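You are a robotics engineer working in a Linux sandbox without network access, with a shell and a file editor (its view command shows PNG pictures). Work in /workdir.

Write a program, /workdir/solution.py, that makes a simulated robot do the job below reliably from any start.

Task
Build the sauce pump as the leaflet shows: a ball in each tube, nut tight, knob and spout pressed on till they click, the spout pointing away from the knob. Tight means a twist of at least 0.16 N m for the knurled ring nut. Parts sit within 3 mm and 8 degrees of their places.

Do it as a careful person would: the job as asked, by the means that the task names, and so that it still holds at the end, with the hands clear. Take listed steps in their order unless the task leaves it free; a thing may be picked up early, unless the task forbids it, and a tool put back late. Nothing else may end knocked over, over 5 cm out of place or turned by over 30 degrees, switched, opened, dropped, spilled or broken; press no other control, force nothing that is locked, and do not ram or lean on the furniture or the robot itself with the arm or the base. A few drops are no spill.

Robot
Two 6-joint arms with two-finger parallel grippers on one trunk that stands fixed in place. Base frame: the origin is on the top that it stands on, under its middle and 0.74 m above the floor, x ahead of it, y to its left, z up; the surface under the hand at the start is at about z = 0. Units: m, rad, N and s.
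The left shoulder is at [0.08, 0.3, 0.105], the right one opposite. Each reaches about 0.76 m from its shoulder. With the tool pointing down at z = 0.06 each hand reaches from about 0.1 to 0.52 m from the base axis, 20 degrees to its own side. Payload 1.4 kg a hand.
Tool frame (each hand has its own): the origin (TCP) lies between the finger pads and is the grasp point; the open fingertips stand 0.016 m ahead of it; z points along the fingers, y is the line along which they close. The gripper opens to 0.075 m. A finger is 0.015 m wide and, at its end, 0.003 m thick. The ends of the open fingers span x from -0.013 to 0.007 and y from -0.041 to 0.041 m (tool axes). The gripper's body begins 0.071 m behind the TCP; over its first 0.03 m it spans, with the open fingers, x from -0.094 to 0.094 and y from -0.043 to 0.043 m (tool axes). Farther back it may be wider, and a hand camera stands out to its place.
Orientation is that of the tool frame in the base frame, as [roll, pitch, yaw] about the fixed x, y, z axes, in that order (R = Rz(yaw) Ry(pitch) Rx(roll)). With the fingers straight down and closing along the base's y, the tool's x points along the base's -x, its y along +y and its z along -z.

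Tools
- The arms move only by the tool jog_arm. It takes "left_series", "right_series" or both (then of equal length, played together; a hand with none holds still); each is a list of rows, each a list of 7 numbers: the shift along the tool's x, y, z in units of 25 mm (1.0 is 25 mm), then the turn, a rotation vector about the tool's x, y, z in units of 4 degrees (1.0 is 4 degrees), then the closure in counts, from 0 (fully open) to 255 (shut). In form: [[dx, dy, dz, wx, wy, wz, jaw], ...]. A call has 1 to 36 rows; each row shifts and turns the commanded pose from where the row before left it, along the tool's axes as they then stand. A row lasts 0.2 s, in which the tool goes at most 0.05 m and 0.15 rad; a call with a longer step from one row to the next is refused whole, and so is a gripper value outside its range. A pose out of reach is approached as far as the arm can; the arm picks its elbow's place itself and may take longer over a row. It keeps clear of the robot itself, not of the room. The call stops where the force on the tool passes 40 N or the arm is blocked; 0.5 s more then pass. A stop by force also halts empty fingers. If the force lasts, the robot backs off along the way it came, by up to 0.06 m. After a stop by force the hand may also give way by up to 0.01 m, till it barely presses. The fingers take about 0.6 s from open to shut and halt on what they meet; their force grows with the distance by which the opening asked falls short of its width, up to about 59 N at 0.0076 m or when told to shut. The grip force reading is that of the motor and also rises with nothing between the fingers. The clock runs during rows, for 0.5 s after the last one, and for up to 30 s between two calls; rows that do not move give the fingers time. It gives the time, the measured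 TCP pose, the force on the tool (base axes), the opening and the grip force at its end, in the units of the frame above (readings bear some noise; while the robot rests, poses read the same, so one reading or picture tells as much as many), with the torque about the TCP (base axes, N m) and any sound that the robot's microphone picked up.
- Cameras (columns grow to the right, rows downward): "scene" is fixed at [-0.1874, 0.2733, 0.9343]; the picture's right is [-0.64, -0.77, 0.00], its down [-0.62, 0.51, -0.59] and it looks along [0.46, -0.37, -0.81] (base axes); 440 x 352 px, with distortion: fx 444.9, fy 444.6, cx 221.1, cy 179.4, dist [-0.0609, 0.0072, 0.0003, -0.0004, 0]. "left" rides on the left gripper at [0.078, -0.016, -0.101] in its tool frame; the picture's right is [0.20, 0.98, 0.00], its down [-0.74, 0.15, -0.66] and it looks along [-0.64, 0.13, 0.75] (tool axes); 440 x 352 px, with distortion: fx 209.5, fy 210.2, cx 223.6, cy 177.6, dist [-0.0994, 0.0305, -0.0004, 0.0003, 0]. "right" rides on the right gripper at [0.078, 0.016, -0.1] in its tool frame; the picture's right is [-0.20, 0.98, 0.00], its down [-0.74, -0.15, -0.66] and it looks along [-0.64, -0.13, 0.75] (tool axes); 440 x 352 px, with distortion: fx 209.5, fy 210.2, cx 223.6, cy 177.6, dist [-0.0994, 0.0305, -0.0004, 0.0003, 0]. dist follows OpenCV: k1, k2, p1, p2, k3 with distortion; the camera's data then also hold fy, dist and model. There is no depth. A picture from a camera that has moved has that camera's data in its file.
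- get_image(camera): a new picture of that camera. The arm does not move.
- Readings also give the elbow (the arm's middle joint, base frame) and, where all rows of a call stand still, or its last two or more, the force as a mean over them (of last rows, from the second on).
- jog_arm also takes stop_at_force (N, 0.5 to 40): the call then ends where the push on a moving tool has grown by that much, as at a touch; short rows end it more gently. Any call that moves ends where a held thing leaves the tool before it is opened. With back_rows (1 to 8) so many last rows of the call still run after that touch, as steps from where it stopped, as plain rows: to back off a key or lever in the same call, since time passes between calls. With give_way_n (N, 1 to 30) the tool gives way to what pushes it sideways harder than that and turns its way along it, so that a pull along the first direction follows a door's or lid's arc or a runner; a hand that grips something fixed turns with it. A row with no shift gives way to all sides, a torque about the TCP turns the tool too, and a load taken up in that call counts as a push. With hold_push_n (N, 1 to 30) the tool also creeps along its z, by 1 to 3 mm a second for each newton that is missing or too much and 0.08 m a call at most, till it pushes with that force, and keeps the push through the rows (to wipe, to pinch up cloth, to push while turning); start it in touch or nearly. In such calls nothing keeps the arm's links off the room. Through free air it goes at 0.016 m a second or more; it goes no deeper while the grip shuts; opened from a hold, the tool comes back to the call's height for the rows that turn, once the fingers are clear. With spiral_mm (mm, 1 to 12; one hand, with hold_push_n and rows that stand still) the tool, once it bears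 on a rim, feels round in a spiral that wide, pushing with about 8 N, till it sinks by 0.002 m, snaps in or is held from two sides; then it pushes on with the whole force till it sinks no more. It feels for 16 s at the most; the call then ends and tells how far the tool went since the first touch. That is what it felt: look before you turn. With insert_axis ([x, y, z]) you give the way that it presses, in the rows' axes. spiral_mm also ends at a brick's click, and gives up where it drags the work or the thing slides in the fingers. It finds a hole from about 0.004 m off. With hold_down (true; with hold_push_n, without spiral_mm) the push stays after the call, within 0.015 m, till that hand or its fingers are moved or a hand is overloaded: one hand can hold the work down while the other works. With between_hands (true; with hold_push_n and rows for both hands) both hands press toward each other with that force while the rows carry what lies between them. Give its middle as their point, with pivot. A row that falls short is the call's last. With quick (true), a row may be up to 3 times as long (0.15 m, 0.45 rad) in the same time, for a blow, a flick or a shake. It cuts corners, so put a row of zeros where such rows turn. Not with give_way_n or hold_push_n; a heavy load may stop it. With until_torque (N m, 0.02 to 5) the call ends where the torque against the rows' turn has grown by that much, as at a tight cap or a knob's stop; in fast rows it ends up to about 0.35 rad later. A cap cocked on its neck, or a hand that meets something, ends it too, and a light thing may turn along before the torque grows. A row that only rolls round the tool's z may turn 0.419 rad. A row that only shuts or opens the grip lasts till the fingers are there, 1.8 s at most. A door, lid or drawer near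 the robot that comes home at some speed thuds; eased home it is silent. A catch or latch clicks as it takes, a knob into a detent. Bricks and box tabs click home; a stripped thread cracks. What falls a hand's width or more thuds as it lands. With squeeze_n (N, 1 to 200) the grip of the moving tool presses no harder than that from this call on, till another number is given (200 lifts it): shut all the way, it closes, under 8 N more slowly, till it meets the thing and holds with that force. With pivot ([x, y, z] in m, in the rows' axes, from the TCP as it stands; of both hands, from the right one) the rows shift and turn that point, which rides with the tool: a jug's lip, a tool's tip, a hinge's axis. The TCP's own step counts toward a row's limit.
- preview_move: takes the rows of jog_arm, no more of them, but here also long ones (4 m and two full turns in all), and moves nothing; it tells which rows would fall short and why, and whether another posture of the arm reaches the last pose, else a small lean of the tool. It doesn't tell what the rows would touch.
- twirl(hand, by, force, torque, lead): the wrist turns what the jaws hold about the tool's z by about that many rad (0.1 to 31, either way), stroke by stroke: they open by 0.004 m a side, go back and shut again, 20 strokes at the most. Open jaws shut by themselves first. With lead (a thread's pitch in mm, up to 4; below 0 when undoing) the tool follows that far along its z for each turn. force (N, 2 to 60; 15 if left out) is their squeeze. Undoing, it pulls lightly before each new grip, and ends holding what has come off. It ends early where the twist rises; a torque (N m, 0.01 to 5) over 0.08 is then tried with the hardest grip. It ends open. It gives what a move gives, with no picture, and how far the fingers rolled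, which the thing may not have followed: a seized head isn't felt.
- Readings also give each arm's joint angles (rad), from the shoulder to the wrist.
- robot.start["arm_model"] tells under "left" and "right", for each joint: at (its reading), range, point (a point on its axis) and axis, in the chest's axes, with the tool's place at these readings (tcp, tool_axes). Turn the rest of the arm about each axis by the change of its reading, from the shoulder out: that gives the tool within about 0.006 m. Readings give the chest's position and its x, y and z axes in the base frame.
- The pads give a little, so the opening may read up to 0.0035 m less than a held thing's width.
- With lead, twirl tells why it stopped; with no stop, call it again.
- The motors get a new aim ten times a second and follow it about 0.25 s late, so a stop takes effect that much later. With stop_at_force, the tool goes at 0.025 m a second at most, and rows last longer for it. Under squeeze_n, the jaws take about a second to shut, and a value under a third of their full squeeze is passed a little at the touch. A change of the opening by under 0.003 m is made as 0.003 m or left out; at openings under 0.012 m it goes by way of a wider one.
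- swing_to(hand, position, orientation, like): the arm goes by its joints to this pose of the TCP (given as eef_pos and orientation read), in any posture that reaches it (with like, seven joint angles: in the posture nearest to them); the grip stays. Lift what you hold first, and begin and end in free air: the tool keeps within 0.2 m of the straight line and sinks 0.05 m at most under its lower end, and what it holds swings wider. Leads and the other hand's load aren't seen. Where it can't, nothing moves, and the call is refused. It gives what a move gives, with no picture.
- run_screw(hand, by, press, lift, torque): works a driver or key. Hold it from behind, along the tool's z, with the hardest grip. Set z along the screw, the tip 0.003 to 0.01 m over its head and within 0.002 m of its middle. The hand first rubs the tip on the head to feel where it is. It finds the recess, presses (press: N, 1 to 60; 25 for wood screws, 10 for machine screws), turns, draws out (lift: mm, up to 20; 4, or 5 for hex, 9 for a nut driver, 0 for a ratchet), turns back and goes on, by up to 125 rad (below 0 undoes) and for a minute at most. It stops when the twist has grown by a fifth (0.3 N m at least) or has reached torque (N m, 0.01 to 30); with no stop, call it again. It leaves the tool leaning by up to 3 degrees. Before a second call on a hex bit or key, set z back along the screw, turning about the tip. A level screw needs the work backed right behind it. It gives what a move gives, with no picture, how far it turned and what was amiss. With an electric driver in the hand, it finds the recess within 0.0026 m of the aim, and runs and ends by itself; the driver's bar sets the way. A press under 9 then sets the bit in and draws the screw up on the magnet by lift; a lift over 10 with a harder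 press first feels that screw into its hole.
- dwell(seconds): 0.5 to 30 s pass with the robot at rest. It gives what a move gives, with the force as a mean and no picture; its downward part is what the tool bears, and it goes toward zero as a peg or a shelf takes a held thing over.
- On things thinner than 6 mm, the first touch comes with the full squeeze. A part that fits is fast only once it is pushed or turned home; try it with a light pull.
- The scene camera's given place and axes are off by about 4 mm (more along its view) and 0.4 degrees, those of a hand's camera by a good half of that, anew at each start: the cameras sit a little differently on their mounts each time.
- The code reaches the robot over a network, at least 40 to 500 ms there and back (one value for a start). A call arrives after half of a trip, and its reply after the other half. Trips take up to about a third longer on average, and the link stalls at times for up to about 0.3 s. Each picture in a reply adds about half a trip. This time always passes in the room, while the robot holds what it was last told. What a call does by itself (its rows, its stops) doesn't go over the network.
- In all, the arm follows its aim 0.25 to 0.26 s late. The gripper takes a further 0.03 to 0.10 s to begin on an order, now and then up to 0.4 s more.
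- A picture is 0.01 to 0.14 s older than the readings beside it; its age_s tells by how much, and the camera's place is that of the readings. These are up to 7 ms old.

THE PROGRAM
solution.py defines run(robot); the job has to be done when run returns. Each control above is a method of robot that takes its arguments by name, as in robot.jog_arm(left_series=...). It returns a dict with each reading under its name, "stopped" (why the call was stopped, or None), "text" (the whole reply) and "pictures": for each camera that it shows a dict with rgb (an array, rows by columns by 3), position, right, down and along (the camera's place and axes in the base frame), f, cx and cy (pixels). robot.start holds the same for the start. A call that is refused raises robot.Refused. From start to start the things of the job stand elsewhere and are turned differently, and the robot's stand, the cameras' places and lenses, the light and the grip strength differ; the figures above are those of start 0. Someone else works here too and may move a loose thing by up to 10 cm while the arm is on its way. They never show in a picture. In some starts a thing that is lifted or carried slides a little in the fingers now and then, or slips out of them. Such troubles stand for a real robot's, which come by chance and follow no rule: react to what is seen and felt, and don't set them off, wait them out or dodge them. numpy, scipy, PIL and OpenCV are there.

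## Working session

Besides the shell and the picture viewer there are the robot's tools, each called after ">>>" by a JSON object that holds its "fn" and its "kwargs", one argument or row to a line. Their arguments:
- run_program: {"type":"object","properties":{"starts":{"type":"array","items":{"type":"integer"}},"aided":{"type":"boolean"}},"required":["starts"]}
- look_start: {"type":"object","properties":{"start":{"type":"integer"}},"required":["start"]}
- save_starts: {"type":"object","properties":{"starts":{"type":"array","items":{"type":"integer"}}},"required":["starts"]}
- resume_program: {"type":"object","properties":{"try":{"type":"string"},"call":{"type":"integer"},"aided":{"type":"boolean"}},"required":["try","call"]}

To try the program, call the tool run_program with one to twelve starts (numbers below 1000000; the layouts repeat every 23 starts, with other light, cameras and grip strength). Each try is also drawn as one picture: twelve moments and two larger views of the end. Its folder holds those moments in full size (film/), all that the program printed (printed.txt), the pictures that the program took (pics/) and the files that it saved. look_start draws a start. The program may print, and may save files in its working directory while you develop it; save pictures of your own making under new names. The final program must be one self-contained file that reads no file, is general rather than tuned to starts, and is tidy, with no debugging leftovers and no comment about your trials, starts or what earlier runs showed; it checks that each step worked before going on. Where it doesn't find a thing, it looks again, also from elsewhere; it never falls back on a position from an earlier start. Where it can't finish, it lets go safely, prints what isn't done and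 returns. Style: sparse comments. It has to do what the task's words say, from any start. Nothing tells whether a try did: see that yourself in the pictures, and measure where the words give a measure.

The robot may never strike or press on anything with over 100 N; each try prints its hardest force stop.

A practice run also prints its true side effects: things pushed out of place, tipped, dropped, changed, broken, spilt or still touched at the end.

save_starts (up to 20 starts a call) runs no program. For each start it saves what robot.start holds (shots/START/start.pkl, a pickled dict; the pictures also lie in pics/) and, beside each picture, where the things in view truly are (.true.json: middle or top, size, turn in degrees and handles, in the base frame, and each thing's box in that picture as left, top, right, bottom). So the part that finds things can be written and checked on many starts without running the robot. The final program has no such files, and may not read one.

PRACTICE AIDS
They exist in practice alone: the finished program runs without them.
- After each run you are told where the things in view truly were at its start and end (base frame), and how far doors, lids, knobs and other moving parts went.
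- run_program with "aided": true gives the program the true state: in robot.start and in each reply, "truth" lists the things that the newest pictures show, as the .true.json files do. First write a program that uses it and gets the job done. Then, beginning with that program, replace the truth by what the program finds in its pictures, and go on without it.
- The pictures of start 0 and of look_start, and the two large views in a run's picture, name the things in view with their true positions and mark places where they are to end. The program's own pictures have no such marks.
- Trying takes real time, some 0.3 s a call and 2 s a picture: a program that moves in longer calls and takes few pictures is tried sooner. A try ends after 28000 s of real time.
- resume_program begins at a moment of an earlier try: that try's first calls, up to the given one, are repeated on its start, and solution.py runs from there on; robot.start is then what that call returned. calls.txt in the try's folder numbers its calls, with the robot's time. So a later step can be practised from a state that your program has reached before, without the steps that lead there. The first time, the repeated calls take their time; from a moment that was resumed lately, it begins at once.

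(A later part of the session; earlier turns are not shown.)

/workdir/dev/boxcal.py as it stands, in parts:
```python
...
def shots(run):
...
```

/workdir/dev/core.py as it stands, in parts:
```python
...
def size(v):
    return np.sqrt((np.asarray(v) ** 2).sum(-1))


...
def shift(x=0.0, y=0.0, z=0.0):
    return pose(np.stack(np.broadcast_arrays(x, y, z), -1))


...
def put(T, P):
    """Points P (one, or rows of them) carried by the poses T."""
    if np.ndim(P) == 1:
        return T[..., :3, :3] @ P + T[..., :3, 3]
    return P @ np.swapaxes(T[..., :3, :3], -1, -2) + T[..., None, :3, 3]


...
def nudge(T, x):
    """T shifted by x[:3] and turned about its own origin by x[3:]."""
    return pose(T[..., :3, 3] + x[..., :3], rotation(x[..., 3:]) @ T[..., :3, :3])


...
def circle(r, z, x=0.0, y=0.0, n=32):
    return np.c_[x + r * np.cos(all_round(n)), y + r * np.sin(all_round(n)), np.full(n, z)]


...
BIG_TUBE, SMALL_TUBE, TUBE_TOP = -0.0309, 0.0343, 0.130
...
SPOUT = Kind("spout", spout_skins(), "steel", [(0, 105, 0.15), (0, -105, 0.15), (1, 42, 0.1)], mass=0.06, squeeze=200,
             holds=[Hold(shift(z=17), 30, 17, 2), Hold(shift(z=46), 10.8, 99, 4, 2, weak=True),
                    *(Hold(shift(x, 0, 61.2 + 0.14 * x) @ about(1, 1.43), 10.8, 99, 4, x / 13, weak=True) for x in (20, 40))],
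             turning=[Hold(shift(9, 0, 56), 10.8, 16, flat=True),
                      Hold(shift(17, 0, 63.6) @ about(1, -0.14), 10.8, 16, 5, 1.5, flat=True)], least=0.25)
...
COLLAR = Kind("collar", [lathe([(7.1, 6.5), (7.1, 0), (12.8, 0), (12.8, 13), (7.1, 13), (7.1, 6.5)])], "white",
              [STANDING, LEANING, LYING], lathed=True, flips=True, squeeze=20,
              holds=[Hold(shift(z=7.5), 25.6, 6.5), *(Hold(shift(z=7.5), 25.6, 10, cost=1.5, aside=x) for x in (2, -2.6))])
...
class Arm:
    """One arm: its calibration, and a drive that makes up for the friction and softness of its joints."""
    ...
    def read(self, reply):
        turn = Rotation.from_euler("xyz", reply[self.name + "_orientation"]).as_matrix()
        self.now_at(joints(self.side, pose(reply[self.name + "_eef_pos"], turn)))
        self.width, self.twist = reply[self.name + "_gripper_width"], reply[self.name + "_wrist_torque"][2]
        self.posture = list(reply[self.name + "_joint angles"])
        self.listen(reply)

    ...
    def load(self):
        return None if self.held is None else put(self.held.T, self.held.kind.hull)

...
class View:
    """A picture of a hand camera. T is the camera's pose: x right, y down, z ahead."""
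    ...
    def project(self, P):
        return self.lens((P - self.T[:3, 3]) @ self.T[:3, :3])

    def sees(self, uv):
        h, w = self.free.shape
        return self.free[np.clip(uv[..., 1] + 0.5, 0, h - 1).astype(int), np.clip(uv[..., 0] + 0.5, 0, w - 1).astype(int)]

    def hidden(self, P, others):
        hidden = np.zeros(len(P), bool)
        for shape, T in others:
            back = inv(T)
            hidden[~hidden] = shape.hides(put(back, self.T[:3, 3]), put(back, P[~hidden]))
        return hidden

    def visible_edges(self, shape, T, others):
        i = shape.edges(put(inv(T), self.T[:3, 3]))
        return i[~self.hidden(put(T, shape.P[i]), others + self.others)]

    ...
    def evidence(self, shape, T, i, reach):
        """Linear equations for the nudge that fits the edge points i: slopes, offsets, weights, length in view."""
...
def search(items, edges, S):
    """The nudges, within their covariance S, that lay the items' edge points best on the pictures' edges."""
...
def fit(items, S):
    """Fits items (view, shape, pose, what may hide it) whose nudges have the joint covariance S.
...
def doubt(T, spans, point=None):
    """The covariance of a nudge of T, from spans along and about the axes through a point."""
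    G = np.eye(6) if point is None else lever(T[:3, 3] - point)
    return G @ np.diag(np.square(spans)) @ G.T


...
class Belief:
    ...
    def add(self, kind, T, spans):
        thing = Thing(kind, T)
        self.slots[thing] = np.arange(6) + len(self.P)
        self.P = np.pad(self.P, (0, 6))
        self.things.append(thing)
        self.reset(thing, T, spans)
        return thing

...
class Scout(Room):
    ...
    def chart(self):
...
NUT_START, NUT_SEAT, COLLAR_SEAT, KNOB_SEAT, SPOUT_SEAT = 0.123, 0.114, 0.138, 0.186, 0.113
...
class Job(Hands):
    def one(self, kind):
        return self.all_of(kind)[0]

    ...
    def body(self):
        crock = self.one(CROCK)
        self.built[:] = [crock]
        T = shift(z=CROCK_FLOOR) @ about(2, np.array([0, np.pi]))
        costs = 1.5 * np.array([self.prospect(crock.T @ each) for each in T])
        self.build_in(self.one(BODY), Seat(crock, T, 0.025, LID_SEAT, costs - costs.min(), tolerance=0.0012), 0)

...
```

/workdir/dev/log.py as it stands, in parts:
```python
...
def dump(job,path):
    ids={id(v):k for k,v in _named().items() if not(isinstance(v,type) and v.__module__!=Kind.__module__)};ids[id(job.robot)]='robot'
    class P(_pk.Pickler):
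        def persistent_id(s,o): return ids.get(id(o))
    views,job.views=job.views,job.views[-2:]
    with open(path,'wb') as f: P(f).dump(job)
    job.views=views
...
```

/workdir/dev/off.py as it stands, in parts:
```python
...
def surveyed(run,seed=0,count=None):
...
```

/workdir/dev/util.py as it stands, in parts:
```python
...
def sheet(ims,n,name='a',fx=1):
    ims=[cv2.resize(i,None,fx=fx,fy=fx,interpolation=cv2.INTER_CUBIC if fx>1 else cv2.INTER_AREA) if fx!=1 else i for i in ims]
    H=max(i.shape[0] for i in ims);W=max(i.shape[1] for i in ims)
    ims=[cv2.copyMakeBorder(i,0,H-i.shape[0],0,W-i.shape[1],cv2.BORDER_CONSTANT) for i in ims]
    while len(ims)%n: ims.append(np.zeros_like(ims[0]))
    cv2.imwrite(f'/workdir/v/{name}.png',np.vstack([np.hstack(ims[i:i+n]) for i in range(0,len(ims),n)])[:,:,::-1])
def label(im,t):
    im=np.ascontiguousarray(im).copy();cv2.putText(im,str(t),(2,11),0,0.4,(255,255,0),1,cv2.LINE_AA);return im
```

View /tmp/cs.png

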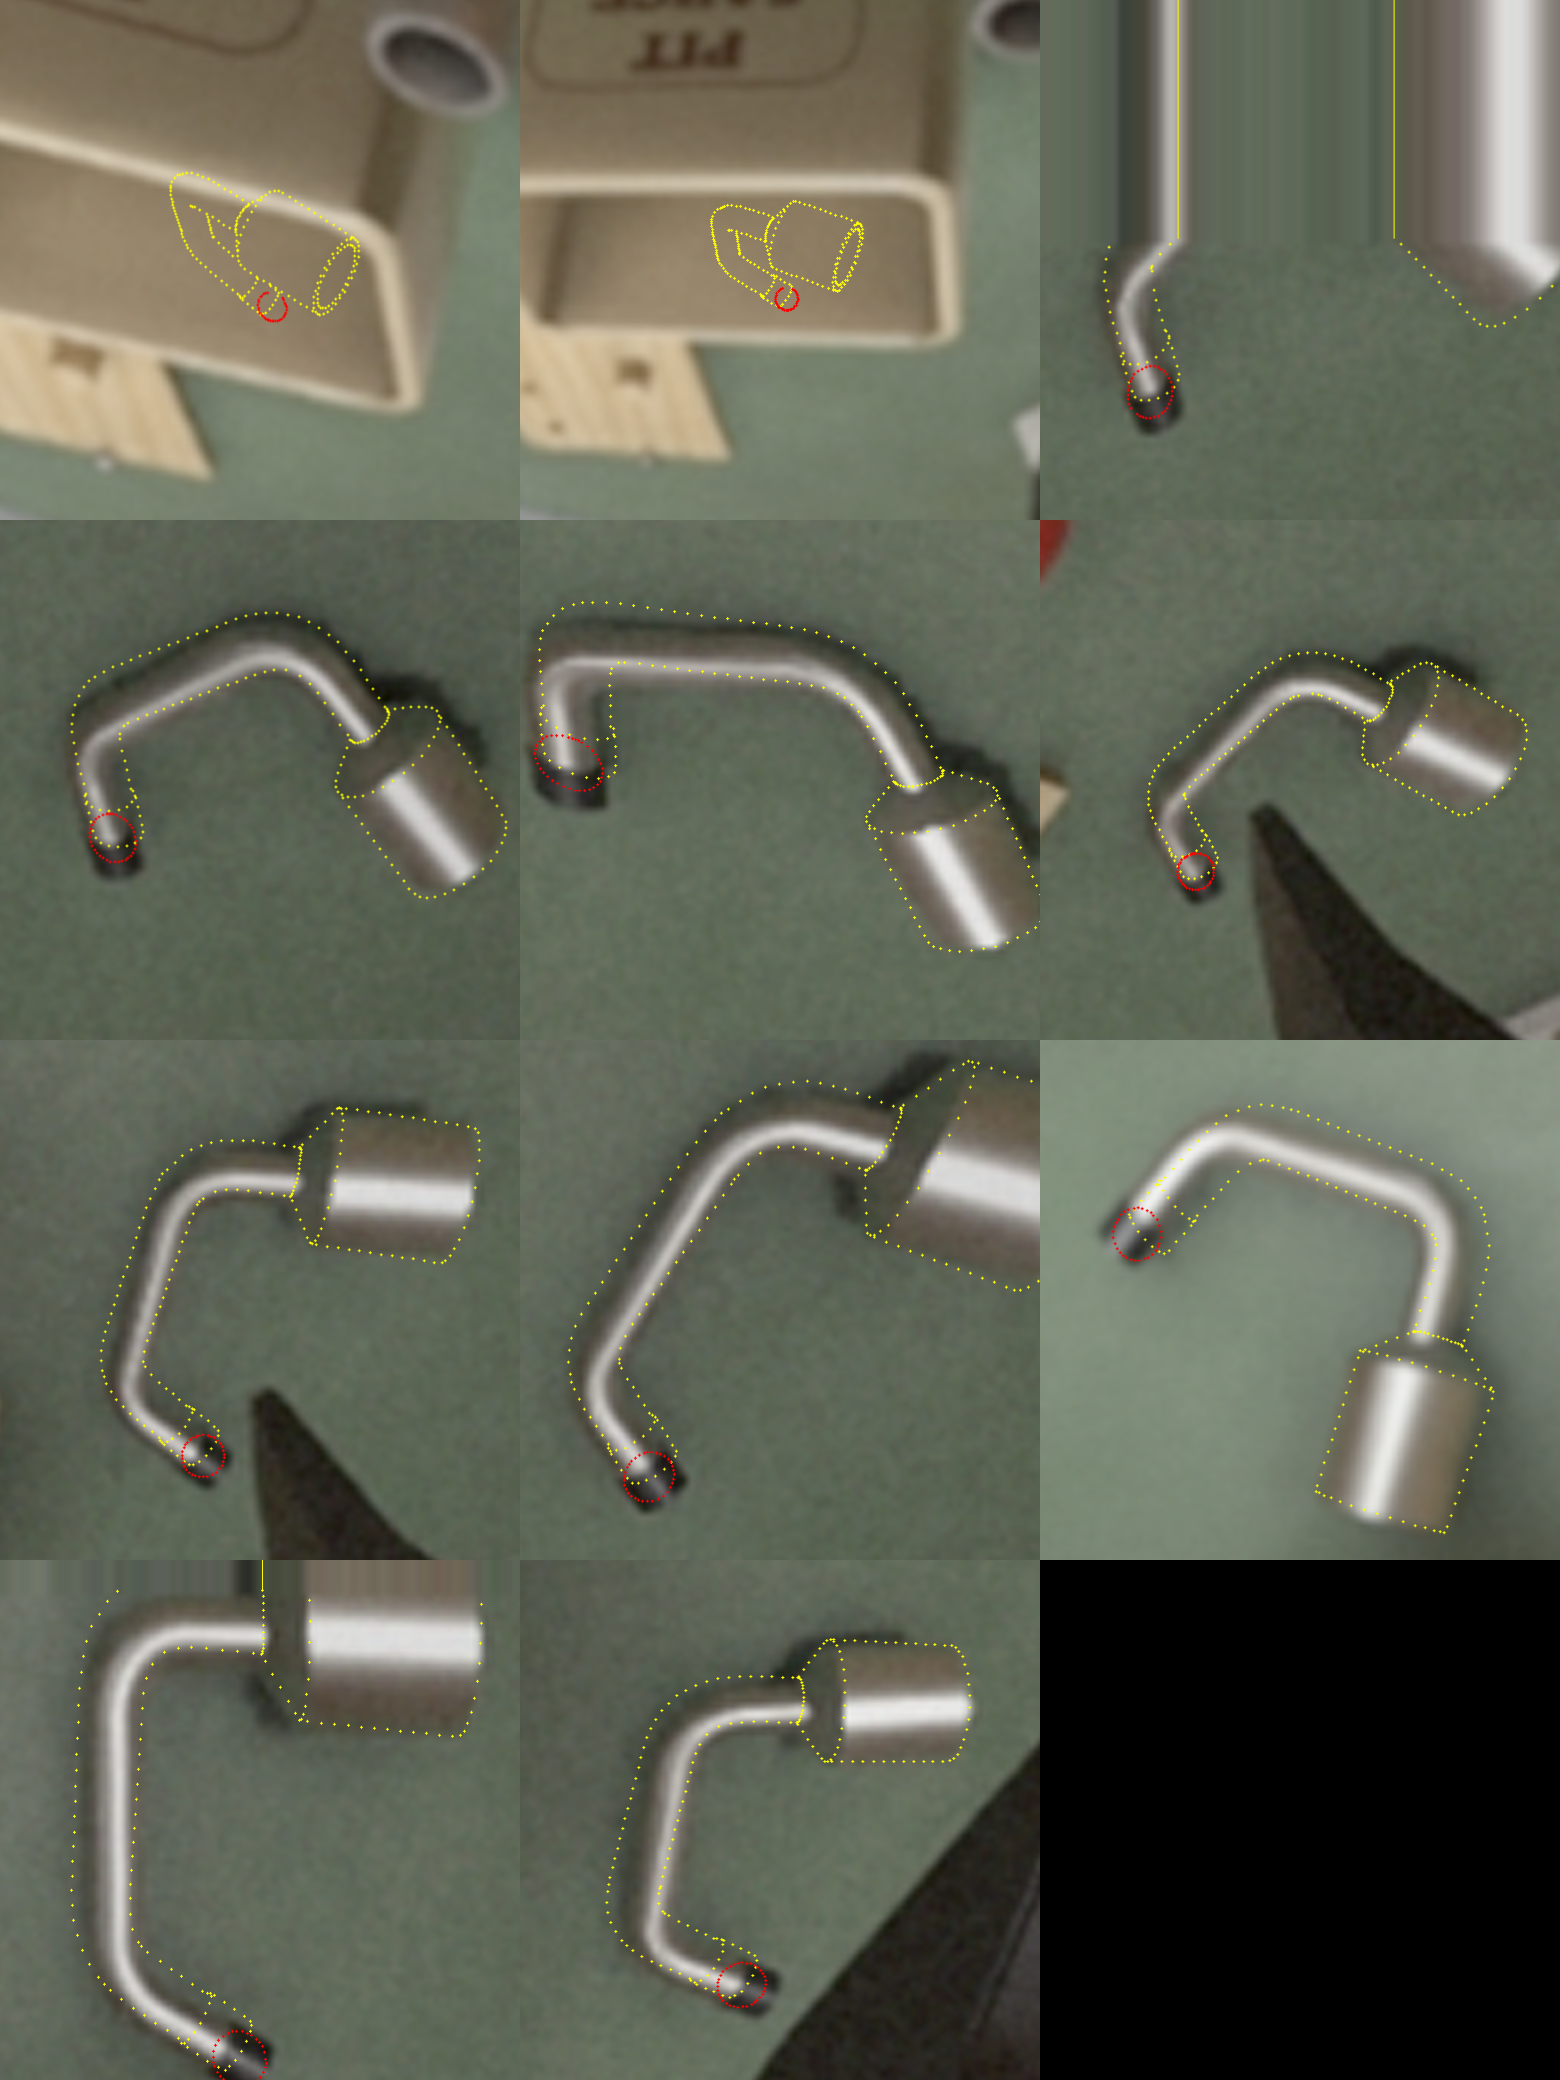

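>>> {"fn": "save_starts", "kwargs": {
  "starts": [313,314,316,319,320,321]
}}

```text
shots/313: start.pkl, pics/000_scene.true.json, pics/000_right.true.json, pics/000_left.true.json
shots/314: start.pkl, pics/000_scene.true.json, pics/000_right.true.json, pics/000_left.true.json
shots/316: start.pkl, pics/000_scene.true.json, pics/000_right.true.json, pics/000_left.true.json
shots/319: start.pkl, pics/000_scene.true.json, pics/000_right.true.json, pics/000_left.true.json
shots/320: start.pkl, pics/000_scene.true.json, pics/000_right.true.json, pics/000_left.true.json
shots/321: start.pkl, pics/000_scene.true.json, pics/000_right.true.json, pics/000_left.true.json
```

```bash
cd /workdir && python - <<'E'
import json,glob,collections
S=collections.defaultdict(set)
for f in glob.glob('shots/*/pics/000_*.true.json'):
    t=json.load(open(f));t=t if isinstance(t,list) else t['things']
    for o in t:
        if o['name']=='pump spout': S[int(f.split('/')[1])%23].add((tuple(o['size']),o['tilt'],tuple(o['foot_top_z'])))
for k in sorted(S): print(k,sorted(S[k])[:2])
E
sed -n 1,40p src/20_shapes.py
```

```text
0 [((0.094, 0.03, 0.076), 89, (-0.001, 0.032))]
1 [((0.094, 0.03, 0.076), 106, (-0.013, 0.04))]
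2 [((0.094, 0.03, 0.076), 106, (-0.013, 0.04))]
3 [((0.094, 0.03, 0.076), 45, (-0.035, 0.085))]
4 [((0.094, 0.03, 0.076), 89, (0.0, 0.031))]
5 [((0.094, 0.03, 0.076), 96, (-0.013, 0.04))]
6 [((0.094, 0.03, 0.076), 112, (-0.014, 0.046))]
7 [((0.094, 0.03, 0.076), 106, (-0.013, 0.04))]
8 [((0.094, 0.03, 0.076), 91, (-0.008, 0.043))]
9 [((0.094, 0.03, 0.076), 37, (-0.029, 0.088))]
10 [((0.094, 0.03, 0.076), 45, (-0.035, 0.085))]
11 [((0.094, 0.03, 0.076), 106, (-0.013, 0.04))]
12 [((0.094, 0.03, 0.076), 106, (-0.013, 0.04))]
13 [((0.094, 0.03, 0.076), 106, (-0.013, 0.04))]
14 [((0.094, 0.03, 0.076), 106, (-0.013, 0.04))]
15 [((0.094, 0.03, 0.076), 97, (-0.012, 0.035))]
16 [((0.094, 0.03, 0.076), 89, (0.0, 0.031))]
17 [((0.094, 0.03, 0.076), 97, (-0.012, 0.035))]
18 [((0.094, 0.03, 0.076), 110, (-0.019, 0.058))]
19 [((0.094, 0.03, 0.076), 113, (-0.015, 0.047))]
20 [((0.094, 0.03, 0.076), 106, (-0.013, 0.04))]
21 [((0.094, 0.03, 0.076), 37, (-0.029, 0.088))]
22 [((0.094, 0.03, 0.076), 45, (-0.035, 0.085))]
# ---------------------------------------------------------------- shapes

def circle(r, z, x=0.0, y=0.0, n=32):
    return np.c_[x + r * np.cos(all_round(n)), y + r * np.sin(all_round(n)), np.full(n, z)]


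def lathe(profile, x=0.0, y=0.0, n=32):
    return np.array([circle(max(r, 1e-3), z, x, y, n) for r, z in profile])


def rounded(hx, hy, r, z):
    a = np.concatenate([np.linspace(k, k + 1, 6) for k in range(4)]) * np.pi / 2
    sx, sy = np.repeat([1, -1, -1, 1], 6), np.repeat([1, 1, -1, -1], 6)
    return np.c_[sx * (hx - r) + r * np.cos(a), sy * (hy - r) + r * np.sin(a), np.full(24, z)]


def capped(rings):
    ends = [ring.mean(0) + (ring - ring.mean(0)) * 1e-4 for ring in (rings[0], rings[-1])]
    return np.array([ends[0], *rings, ends[1]])


def block(lo, hi):
    ring = np.array([[hi[0], hi[1]], [lo[0], hi[1]], [lo[0], lo[1]], [hi[0], lo[1]]], float)
    return capped([np.c_[ring, np.full(4, z)] for z in (lo[2], hi[2])])


def pipe(path, r, n=16):
    """Rings round a path that lies in the x-z plane."""
    leg = unit(np.diff(path, axis=0))
    along = unit(np.vstack([leg[:1], leg[:-1] + leg[1:], leg[-1:]]))
    ring = circle(r, 0, n=n)
    return np.array([[x, 0, z] + np.outer(ring[:, 0], [tz, 0, -tx]) + np.outer(ring[:, 1], [0, 1, 0])
                     for (x, z), (tx, tz) in zip(path, along)])


def bent(corners, fillets):
    corners, t = np.array(corners, float), np.linspace(0, 1, 5)[:, None]
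    bends = [(1 - t) ** 2 * (b + unit(a - b) * k) + 2 * t * (1 - t) * b + t * t * (b + unit(c - b) * k)
             for a, b, c, k in zip(corners, corners[1:], corners[2:], fillets)]
    return np.vstack([corners[:1], *bends, corners[-1:]])
```

```bash
cd /workdir && cat > dev/_t.py <<'E'
from off import *
n=sys.argv[1]
j,r=surveyed(f'038_start{n}',1,19)
try: j.chart()
except Trouble as e: print(e)
sp=j.one(SPOUT);ims=[]
pickle.dump((sp.T,[(v.rgb,v.T,v.f,v.c,v.k,v.free) for v in j.views]),open(f'/tmp/sp{n}.pkl','wb'))
V=[v for v in j.views if v.sees(v.project(put(sp.T,SPOUT.corners))).all()]
for v in sorted(V,key=lambda v:size(v.T[:3,3]-sp.T[:3,3]))[:3]:
    c=v.project(put(sp.T,SPOUT.shape.middle))
    k=5;im=cv2.resize(v.rgb[...,::-1],None,fx=k,fy=k,interpolation=cv2.INTER_CUBIC);im=np.uint8(255*(im/255)**.7)
    for t in [sp]:
        for u in v.project(put(t.T,t.kind.shape.P[v.visible_edges(t.kind.shape,t.T,[])])):
            cv2.circle(im,tuple(np.int32((u+.5)*k).tolist()),1,(0,255,255) if t is sp else (0,0,255),-1)
    im=cv2.getRectSubPix(im,(440,400),tuple((c*k).tolist()));ims.append(im)
while len(ims)<3: ims.append(np.zeros((400,440,3),np.uint8))
cv2.imwrite(f'/tmp/sp{n}.png',np.hstack(ims))
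E
(for n in 313 316; do dev/py _t.py $n; done >/dev/null) & (for n in 314 319; do dev/py _t.py $n; done > /dev/null); wait; python -c "
import cv2,numpy as np
cv2.imwrite('/tmp/cs.png',np.vstack([cv2.imread(f'/tmp/sp{n}.png') for n in (313,314,316,319)]))"
```

```text
(no output)
```

View /tmp/cs.png

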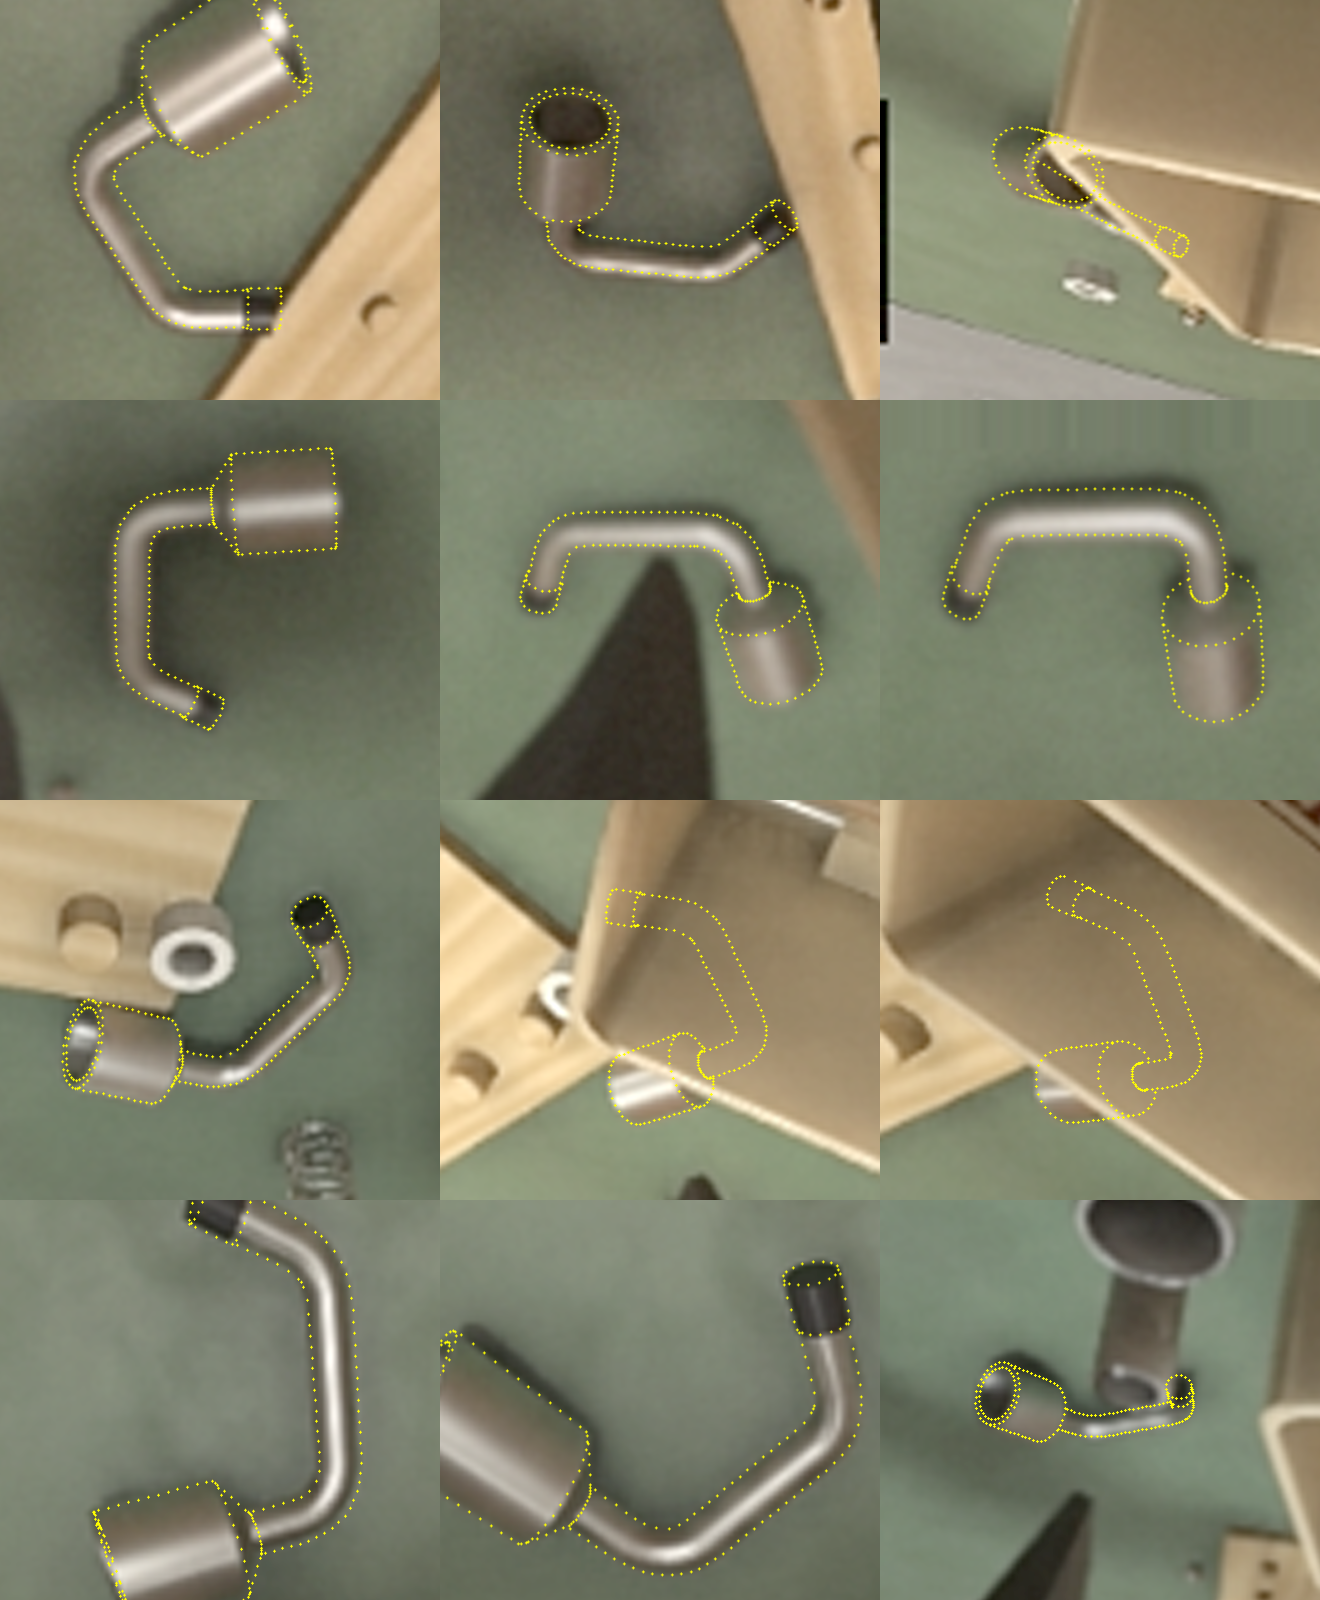

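```bash
cd /workdir && ls -d runs/03[2-6]* | tr '\n' ' '; echo; python - <<'E'
import glob,re
for d in sorted(glob.glob('runs/03[3-5]*')):
    try: L=open(d+'/dev.txt').read().splitlines()
    except: continue
    step=None;out=[];segs={}
    for l in L:
        m=re.search(r'==== STEP (\d+) (.*)',l)
        if m: step=m.group(2);segs[step]=[]
        elif step: segs[step].append(l)
    for s in ('body in the crock','plunger','lid','nut on','first collar','second collar','knob on','spout on'):
        if s not in segs: continue
        g=segs[s];idx=[i for i,l in enumerate(g) if '> release' in l]
        if not idx: continue
        t=g[idx[-1]:];looks=[l for l in t if re.search(r' look (left|right)',l)]
        key={'body':'body','plun':'plun','lid':'lid','nut ':'nut','firs':'coll','seco':'coll','knob':'knob','spou':'spou'}[s[:4]]
        sh=[(re.findall(key+r'([+-]\d+)/',l) or ['?'])[-1] for l in looks]
        out.append(s[:4]+':'+','.join(sh)+('R' if any('REFIT' in l for l in t) else ''))
    print(d[5:],' '.join(out))
E
```

```text
runs/032_start117 runs/033_start200 runs/033_start201 runs/033_start202 runs/033_start203 runs/033_start204 runs/033_start205 runs/033_start206 runs/033_start207 runs/033_start208 runs/033_start209 runs/034_start212 runs/034_start213 runs/034_start214 runs/034_start215 runs/034_start216 runs/034_start217 runs/034_start218 runs/034_start219 runs/034_start220 runs/034_start221 runs/034_start222 runs/034_start223 runs/035_start231 runs/035_start232 runs/035_start233 runs/035_start234 runs/035_start236 runs/035_start238 runs/035_start241 runs/035_start243 runs/035_start246 runs/035_start249 runs/035_start251 runs/035_start252 runs/036_start1 
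033_start200 body:+49
033_start201 body:+40 plun:+48 lid:+57 nut :+52 firs:+46 seco:+39 knob:+53 spou:+55
033_start202 body:+41 plun:+51 lid:+63 nut :+53 firs:+39R seco:+40,+48R knob:+65 spou:+58
033_start203 body:+47 plun:+42 lid:+52 nut :+48 firs:+54 seco:+35 knob:+71 spou:+44R
033_start204 body:+45 plun:+41 lid:+70 nut :+47 firs:+35 seco:?,+35R knob:+66 spou:+49
033_start205 body:+38 plun:+38 lid:+60 nut :+40 firs:+42 seco:+31 knob:+61 spou:+58
033_start206 body:+49 plun:+41 lid:+61 nut :+56 firs:+53 seco:+35 knob:+57 spou:+68
033_start207 body:+55 plun:+57 lid:+57 nut :+62 firs:+47 seco:+44 knob:+65 spou:+70
033_start208 body:+57 plun:+56 lid:+65 nut :+47 firs:+45 seco:+36 knob:+65 spou:+46R
033_start209 body:+49 plun:+68 lid:+74 nut :+69 firs:+48 seco:+61 knob:+64 spou:+44R
034_start212 body:+53 plun:+47 lid:+54 nut :+60 firs:+42 seco:+36 knob:+54 spou:+58
034_start213 body:+38 plun:+51 lid:+66 nut :+40 firs:+47 seco:+42 knob:+76 spou:+33R
034_start214 body:+40 plun:+51 lid:+63 nut :+49 firs:+37 seco:?,+33,-11,?R knob:+66 spou:+46R
034_start215 body:+48 plun:+44 lid:+49 nut :+46 firs:+36 seco:+37 knob:+65 spou:+64
034_start216 body:?,+65 plun:+40 lid:+64 nut :+46 firs:+45 seco:?,+46R knob:+65 spou:+43
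034_start217 body:+41 plun:+40 lid:+44 nut :+42 firs:?,+81 seco:+65,+66R knob:+60 spou:+57
034_start218 body:+53 plun:+55 lid:+57 nut :+53 firs:+47
034_start219 body:?,+53 plun:+35 lid:+53 nut :+38 firs:+41 seco:+40 knob:+60 spou:+54
034_start220 body:+46 plun:+44 lid:+64 nut :+52 firs:+60 seco:+57 knob:+65 spou:+56
034_start221 body:+44 plun:+47 lid:+61 nut :+47 firs:+32 seco:+33 knob:+64 spou:+61
034_start222 body:+50 plun:+63 lid:+60 nut :+49 firs:+52 seco:+46 knob:+63 spou:+53R
034_start223 body:+46 plun:+58 lid:+57 nut :+54 firs:+57 seco:+42 knob:+72 spou:+48
035_start231 body:+61 plun:+54 lid:+60
035_start232 body:+36
035_start233 body:+56 plun:+57 lid:+51 nut :+54 firs:+37 seco:+33 knob:+62 spou:+67
035_start234 body:+47 plun:+56 lid:+61 nut :+88 firs:+42 seco:+41 knob:+59 spou:+63
035_start236 body:+44 plun:+59 lid:+73 nut :+42 firs:+40 seco:+42 knob:+75 spou:+56
035_start238 body:+53 plun:+49 lid:+55 nut :+50 firs:+39 seco:+47 knob:+59 spou:+65
035_start241 body:+48 plun:+47 lid:+62 nut :+53 firs:+49 seco:+52 knob:+63 spou:+47
035_start243 body:+43 plun:+49 lid:+63 nut :+57 firs:+67 seco:+54 knob:+65 spou:+58
035_start246 body:+47 plun:+58 lid:+42R nut :+56 firs:+60 seco:+42 knob:+72 spou:+40R
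035_start249 body:+50 plun:+48 lid:+58 nut :+49 firs:+51 seco:+30,+53R knob:+67 spou:+50
035_start251 body:+55 plun:+39 lid:+65 nut :+50 firs:+52 seco:+40 knob:+65 spou:+57
035_start252 body:+40 plun:+50 lid:+73 nut :+63 firs:+60 seco:+44 knob:+64 spou:+78
```

```bash
cd /workdir && cat dev/util.py | head -50; echo ----; cat dev/ov.py | head -50
```

```text
import pickle,cv2,numpy as np,glob
np.set_printoptions(precision=4,suppress=True,linewidth=170)
def load(run):
    if isinstance(run,int): run=glob.glob(f'/workdir/runs/{run:03d}_*')[0]
    f=open(run+'/log.pkl','rb');L=[]
    while True:
        try: L.append(pickle.load(f))
        except (EOFError,pickle.UnpicklingError): break
        for p in ((L[-1][2] or {}).get('pictures') or {}).values():
            if p['rgb'].ndim<3: p['rgb']=cv2.imdecode(p['rgb'],1)
    return L
def sheet(ims,n,name='a',fx=1):
    ims=[cv2.resize(i,None,fx=fx,fy=fx,interpolation=cv2.INTER_CUBIC if fx>1 else cv2.INTER_AREA) if fx!=1 else i for i in ims]
    H=max(i.shape[0] for i in ims);W=max(i.shape[1] for i in ims)
    ims=[cv2.copyMakeBorder(i,0,H-i.shape[0],0,W-i.shape[1],cv2.BORDER_CONSTANT) for i in ims]
    while len(ims)%n: ims.append(np.zeros_like(ims[0]))
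    cv2.imwrite(f'/workdir/v/{name}.png',np.vstack([np.hstack(ims[i:i+n]) for i in range(0,len(ims),n)])[:,:,::-1])
def label(im,t):
    im=np.ascontiguousarray(im).copy();cv2.putText(im,str(t),(2,11),0,0.4,(255,255,0),1,cv2.LINE_AA);return im
----
from rp import *
from fake import Fake
ims=[]
for n in (0,2):
    j=Job(Fake(n));p=j.robot.start['pictures']['scene']
    T=seen_pose(p);rgb=np.asarray(p['rgb'],np.uint8).copy();im=cv2.resize(rgb,None,fx=2,fy=2,interpolation=cv2.INTER_CUBIC)
    im=(255*(im/255.)**0.6).astype(np.uint8)
    B=[np.c_[a.balls(a.q,.075)[:2]][a.balls(a.q,.075)[2]+len(PALM_BALLS)-7:] for a in j.arms]
    for b in np.vstack(B):
        c=put(inv(T),b[:3]);x=c[:2]/c[2];r2=x@x;x=x*(1-.06*r2)
        cv2.circle(im,tuple(((x*p['f']+[p['cx'],p['cy']]+.5)*2).astype(int)),int(2*p['f']*b[3]/c[2]),(0,255,255),1)
    ims.append(im)
cv2.imwrite('/workdir/v/a.png',np.hstack(ims)[...,::-1])
```

```bash
cd /workdir && cat > dev/cc.py <<'E'
"""collects views of the pump with 0, 1 or 2 collars on"""
from util import *
import re,core as C
from core import *
K={k.name:k for k in vars(C).values() if isinstance(k,Kind)}
out=[]
for d in sorted(glob.glob('/workdir/runs/03[3-5]*')):
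    L=open(d+'/dev.txt').read().splitlines();step=None;segs={}
    for l in L:
        m=re.search(r'==== STEP (\d+) (.*)',l)
        if m: step=m.group(2);segs[step]=[]
        elif step: segs[step].append(l)
    if 'knob on' not in segs: continue
    want={}
    for s,count in (('nut tight',0),('first collar',1),('second collar',2)):
        g=segs[s];idx=[i for i,l in enumerate(g) if '> release' in l]
        looks=[int(l.split()[0]) for l in (g[idx[-1]:] if count else g) if re.search(r' look (left|right)',l)]
        for n in (looks if count else looks[-1:]): want[n]=count
    log=load(d);shots={};f=open(d+'/shots.pkl','rb')
    while True:
        try: s=pickle.load(f)
        except Exception: break
        if s[0] in want: shots.setdefault(s[0],[]).append(s)
    for n,count in want.items():
        name,a,r=log[n];cam=a['camera'];p=r['pictures'][cam]
        w=[x[2][cam+'_gripper_width'] for x in log[:n+1] if cam+'_gripper_width' in x[2]][-1]
        out.append(dict(run=d[-12:],n=n,count=count,pic={k:p[k] for k in ('rgb','f','fy','cx','cy','dist')},cam=cam,width=w,T=shots[n][0][1],things=shots[n][0][2],start={k:v for k,v in log[0][2].items() if k!='truth'}))
pickle.dump(out,open('/tmp/cc.pkl','wb'));print(len(out))
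E
time dev/py cc.py
```

```text
99
real	0m15.990s
user	0m14.519s
sys	0m0.985s
```

```bash
cd /workdir && cat > dev/cc2.py <<'E'
from util import *
import core as C
from core import *
K={k.name:k for k in vars(C).values() if isinstance(k,Kind)}
D=pickle.load(open('/tmp/cc.pkl','rb'))
class R: pass
def mk(s):
    r=R();r.start=s['start'];arm=Arm(r,s['cam']);arm.width=s['width'];v=View(s['pic'],arm,[]);v.T=s['T'];return v
def sup(v,shape,T,i,reach=2):
    _,o,w,l=v.evidence(shape,T,i,reach);return w@np.exp(-(o/1.5)**2),l
rows=[]
for s in D:
    v=mk(s);th={n:T for n,T in s['things']};body=th['body']
    base=[(K[n].shape,T) for n,T in s['things'] if n in('crock','body','plunger','lid','nut')]
    for k in (1,2):
        if k>s['count']+1 or k<s['count']: continue
        seat=lambda k: body@shift(BIG_TUBE,0,COLLAR_SEAT+.013*(k-1))
        S=doubt(seat(1),[.0015,.0015,.001,.01,.01,0]);oth=list(base)
        if k==2:
            c1=[T for n,T in s['things'] if n=='collar' and size(T[:3,3]-seat(1)[:3,3])<.007];oth.append((COLLAR.shape,c1[0] if c1 else seat(1)))
        x,_,_,sh,ln,_=fit([(v,COLLAR.shape,seat(k),oth)],S);T=nudge(seat(k),x[0]);me=(COLLAR.shape,T)
        own=sup(v,COLLAR.shape,T,v.visible_edges(COLLAR.shape,T,oth));hid=np.zeros(2)
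        for shape,U in oth:
            i=v.visible_edges(shape,U,[o for o in oth if o[1] is not U]);P=put(U,shape.P[i])
            h=v.hidden(P,[me])
            if h.any():
                e=v.project(put(T,COLLAR.shape.P[v.visible_edges(COLLAR.shape,T,oth)]))
                h&=cKDTree(e).query(v.project(P))[0]>2
            if h.any(): hid+=sup(v,shape,U,i[h])
        rows.append((k,k<=s['count'],sh[0],ln[0],own[0]/max(own[1],1),hid[0]/max(hid[1],1),hid[1],s['run'],s['n']))
for k in (1,2):
  for t in (True,False):
    A=sorted([r for r in rows if r[:2]==(k,t)],key=lambda r:r[4]-r[5]);print('collar',k,t,len(A))
    print('  share',np.round(sorted(r[2] for r in A),2));print('  diff',np.round([r[4]-r[5] for r in A],2))
    for r in (A[:4] if t else A[-4:]): print('    ',np.round(r[2:7],2),r[7:])
E
time dev/py cc2.py
```

```text
collar 1 True 31
  share [0.3  0.32 0.35 0.37 0.37 0.39 0.4  0.4  0.41 0.41 0.43 0.43 0.44 0.44 0.44 0.46 0.47 0.47 0.48 0.49 0.5  0.5  0.51 0.51 0.54 0.59 0.6  0.6  0.6  0.67 0.8 ]
  diff [0.29 0.3  0.3  0.3  0.3  0.31 0.32 0.32 0.33 0.33 0.34 0.36 0.37 0.37 0.37 0.39 0.39 0.41 0.43 0.43 0.44 0.44 0.47 0.49 0.49 0.49 0.5  0.5  0.54 0.56 0.75]
     [  0.4  154.7    0.44   0.15  35.93] ('035_start234', 568)
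     [  0.41 149.4    0.46   0.16  35.31] ('035_start236', 547)
     [  0.3  153.6    0.35   0.05  49.05] ('034_start217', 570)
     [  0.44 163.45   0.47   0.17  43.64] ('034_start212', 470)
collar 1 False 30
  share [0.03 0.04 0.04 0.04 0.04 0.06 0.07 0.07 0.07 0.07 0.07 0.07 0.08 0.08 0.09 0.09 0.09 0.09 0.09 0.09 0.09 0.1  0.1  0.1  0.1  0.1  0.1  0.11 0.11 0.13]
  diff [-0.59 -0.47 -0.46 -0.43 -0.43 -0.42 -0.42 -0.4  -0.36 -0.36 -0.36 -0.36 -0.34 -0.31 -0.3  -0.29 -0.29 -0.27 -0.26 -0.24 -0.22 -0.21 -0.2  -0.18 -0.15 -0.15 -0.12 -0.12
 -0.11 -0.09]
     [  0.1  143.79   0.1    0.22  32.47] ('034_start213', 503)
     [  0.08 163.03   0.11   0.23  24.39] ('033_start201', 526)
     [  0.09 185.8    0.11   0.22  28.16] ('035_start249', 432)
     [  0.11 180.88   0.15   0.24  43.51] ('035_start241', 451)
collar 2 True 38
  share [0.2  0.21 0.28 0.28 0.28 0.29 0.3  0.33 0.34 0.35 0.35 0.36 0.37 0.37 0.38 0.38 0.39 0.39 0.4  0.4  0.4  0.4  0.41 0.42 0.43 0.44 0.45 0.45 0.45 0.48 0.48 0.49 0.53
 0.54 0.54 0.64 0.64 0.64]
  diff [-0.53 -0.46 -0.31 -0.25  0.21  0.28  0.3   0.33  0.33  0.35  0.37  0.37  0.39  0.39  0.39  0.39  0.4   0.4   0.41  0.41  0.42  0.42  0.42  0.42  0.43  0.43  0.43  0.45
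  0.48  0.49  0.5   0.5   0.51  0.57  0.57  0.59  0.63  0.63]
     [  0.29 117.05   0.31   0.84  16.14] ('034_start214', 631)
     [  0.34 147.86   0.36   0.82  37.44] ('034_start214', 627)
     [  0.28 147.82   0.31   0.62  35.63] ('034_start214', 629)
     [  0.2  148.43   0.23   0.48  41.57] ('034_start214', 625)
collar 2 False 31
  share [0.03 0.04 0.04 0.05 0.05 0.05 0.06 0.06 0.07 0.07 0.07 0.07 0.08 0.08 0.09 0.09 0.09 0.09 0.1  0.1  0.1  0.11 0.11 0.12 0.12 0.12 0.13 0.13 0.15 0.19 0.3 ]
  diff [-0.55 -0.54 -0.53 -0.51 -0.47 -0.46 -0.42 -0.42 -0.41 -0.4  -0.39 -0.38 -0.36 -0.36 -0.36 -0.35 -0.34 -0.34 -0.31 -0.3  -0.3  -0.3  -0.3  -0.28 -0.28 -0.28 -0.27 -0.21
 -0.18 -0.16 -0.13]
     [  0.04 161.23   0.09   0.3   48.  ] ('034_start219', 525)
     [  0.05 154.06   0.06   0.24  48.52] ('034_start213', 569)
     [  0.06 159.46   0.07   0.23  61.75] ('034_start216', 585)
     [  0.3  161.38   0.32   0.45  32.52] ('034_start217', 572)
real	0m5.561s
user	0m5.405s
sys	0m0.084s
```

```bash
cd /workdir && cat > dev/_t.py <<'E'
from util import *
D=pickle.load(open('/tmp/cc.pkl','rb'))
sheet([label(np.uint8(255*(s['pic']['rgb']/255)**.7),s['n']) for s in D if s['run']=='034_start214'],3,fx=1.2)
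E
dev/py _t.py; awk '/STEP 10/,/STEP 11/' runs/034_start214/dev.txt | tail -32 | cut -c1-210
```

```text
 616 1307.3 146.7   reach T[339.2 -97.2 219.7]l130y-147 0.001 = None miss [0.  0.7 0.1] bias [-24.  -3. -26.  23.  -6. -14.]
 617 1307.3 146.8   look right collar = True  leaf+88 knob+55 lid+60 plun+68 nut+51 coll+45 coll+95/0.1mm P56 held T[11.3 -0.1  2.2]l130y146
 617 1307.3 146.8   > sink right seat 13 0.036 0.003
 617 1307.3 146.8    height right seat 13 = 0.048
 618 1310.0 146.8    height right seat 13 = 0.041
 619 1312.7 146.8    wiggle right T[339.1 -97.1 211.5]l130y-147 0.002 0 0 2 = None
 619 1312.7 146.8    height right seat 13 = 0.033
 619 1312.7 146.8   sink right seat 13 0.036 0.003 = True
 619 1312.7 146.8   > sink right seat 13 0 0.006
 619 1312.7 146.8    height right seat 13 = 0.033
 620 1314.8 146.8    height right seat 13 = 0.020
 621 1316.9 146.9    height right seat 13 = 0.008
 622 1319.0 146.9    height right seat 13 = 0.006
 622 1319.0 146.9   sink right seat 13 0 0.006 = True
 622 1319.0 146.9  > release right 0.036
 623 1320.2 146.9    TEXT None ['heard: thud']
 623 1320.2 146.9   set_jaw 0.036 = None w 35.6
 625 1322.1 147.0  look right collar = None  leaf+86 croc+59 lid+49 plun+70 nut+60 coll+43  P44
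 625 1322.1 147.5  REFIT collar 0.18>0.42 [ -0.3   0.  -13.3   1.3  -2.1  -0. ]
 625 1322.1 147.5  > look_over collar T[ 330.8 -101.9  158.7]l1y57
 627 1327.7 147.8   look right collar = True  leaf+94 boar+54 croc+41 knob+49 lid+55 body+43 nut+43 coll+64 spou+27 coll+33/1.7mm P47
 627 1327.7 147.8  look_over collar T[ 330.8 -101.9  158.7]l1y57 = True
 627 1327.7 147.9  REFIT collar 0.33>0.75 [ -0.4  -0.3 -11.8  -0.7  -1.6   0. ]
 627 1327.7 147.9  > look_over collar T[ 329.7 -102.4  158.7]l0y57
 629 1330.2 148.2   look right collar = False  leaf+94 boar+48 croc+51 knob+56 lid+65 body+59 plun+39 nut+47 coll+75 coll-11/3.3mm P55
 629 1330.2 148.2  look_over collar T[ 329.7 -102.4  158.7]l0y57 = False
 629 1330.2 148.2  REFIT collar 0.11>0.79 [ -0.9  -1.  -10.8   0.3  -1.3   0. ]
 629 1330.2 148.2  > look_over collar T[ 329.6 -102.7  158.7]l0y57
 631 1332.9 148.5   look right collar = None  leaf+94 boar+50 knob+55 lid+56 body+37 plun+37 nut+36 coll+64 spou+28  P45
 631 1332.9 148.6  REFIT collar 0.29>0.74 [ -1.6  -0.9 -10.3   0.2  -1.3   0. ]
 631 1332.9 148.6  truth crock [0.305, -0.122] [0.0, 0.11] y-137 t0 | body [0.305, -0.122] [0.008, 0.138] y-139 t0 | spring [0.328, -0.102] [0.04, 0.09] y-113 t0 | plunger [0.329, -0.101] [0.09, 0.205] y-140 t0
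 631 1332.9 148.6  ==== STEP 11 knob on
```

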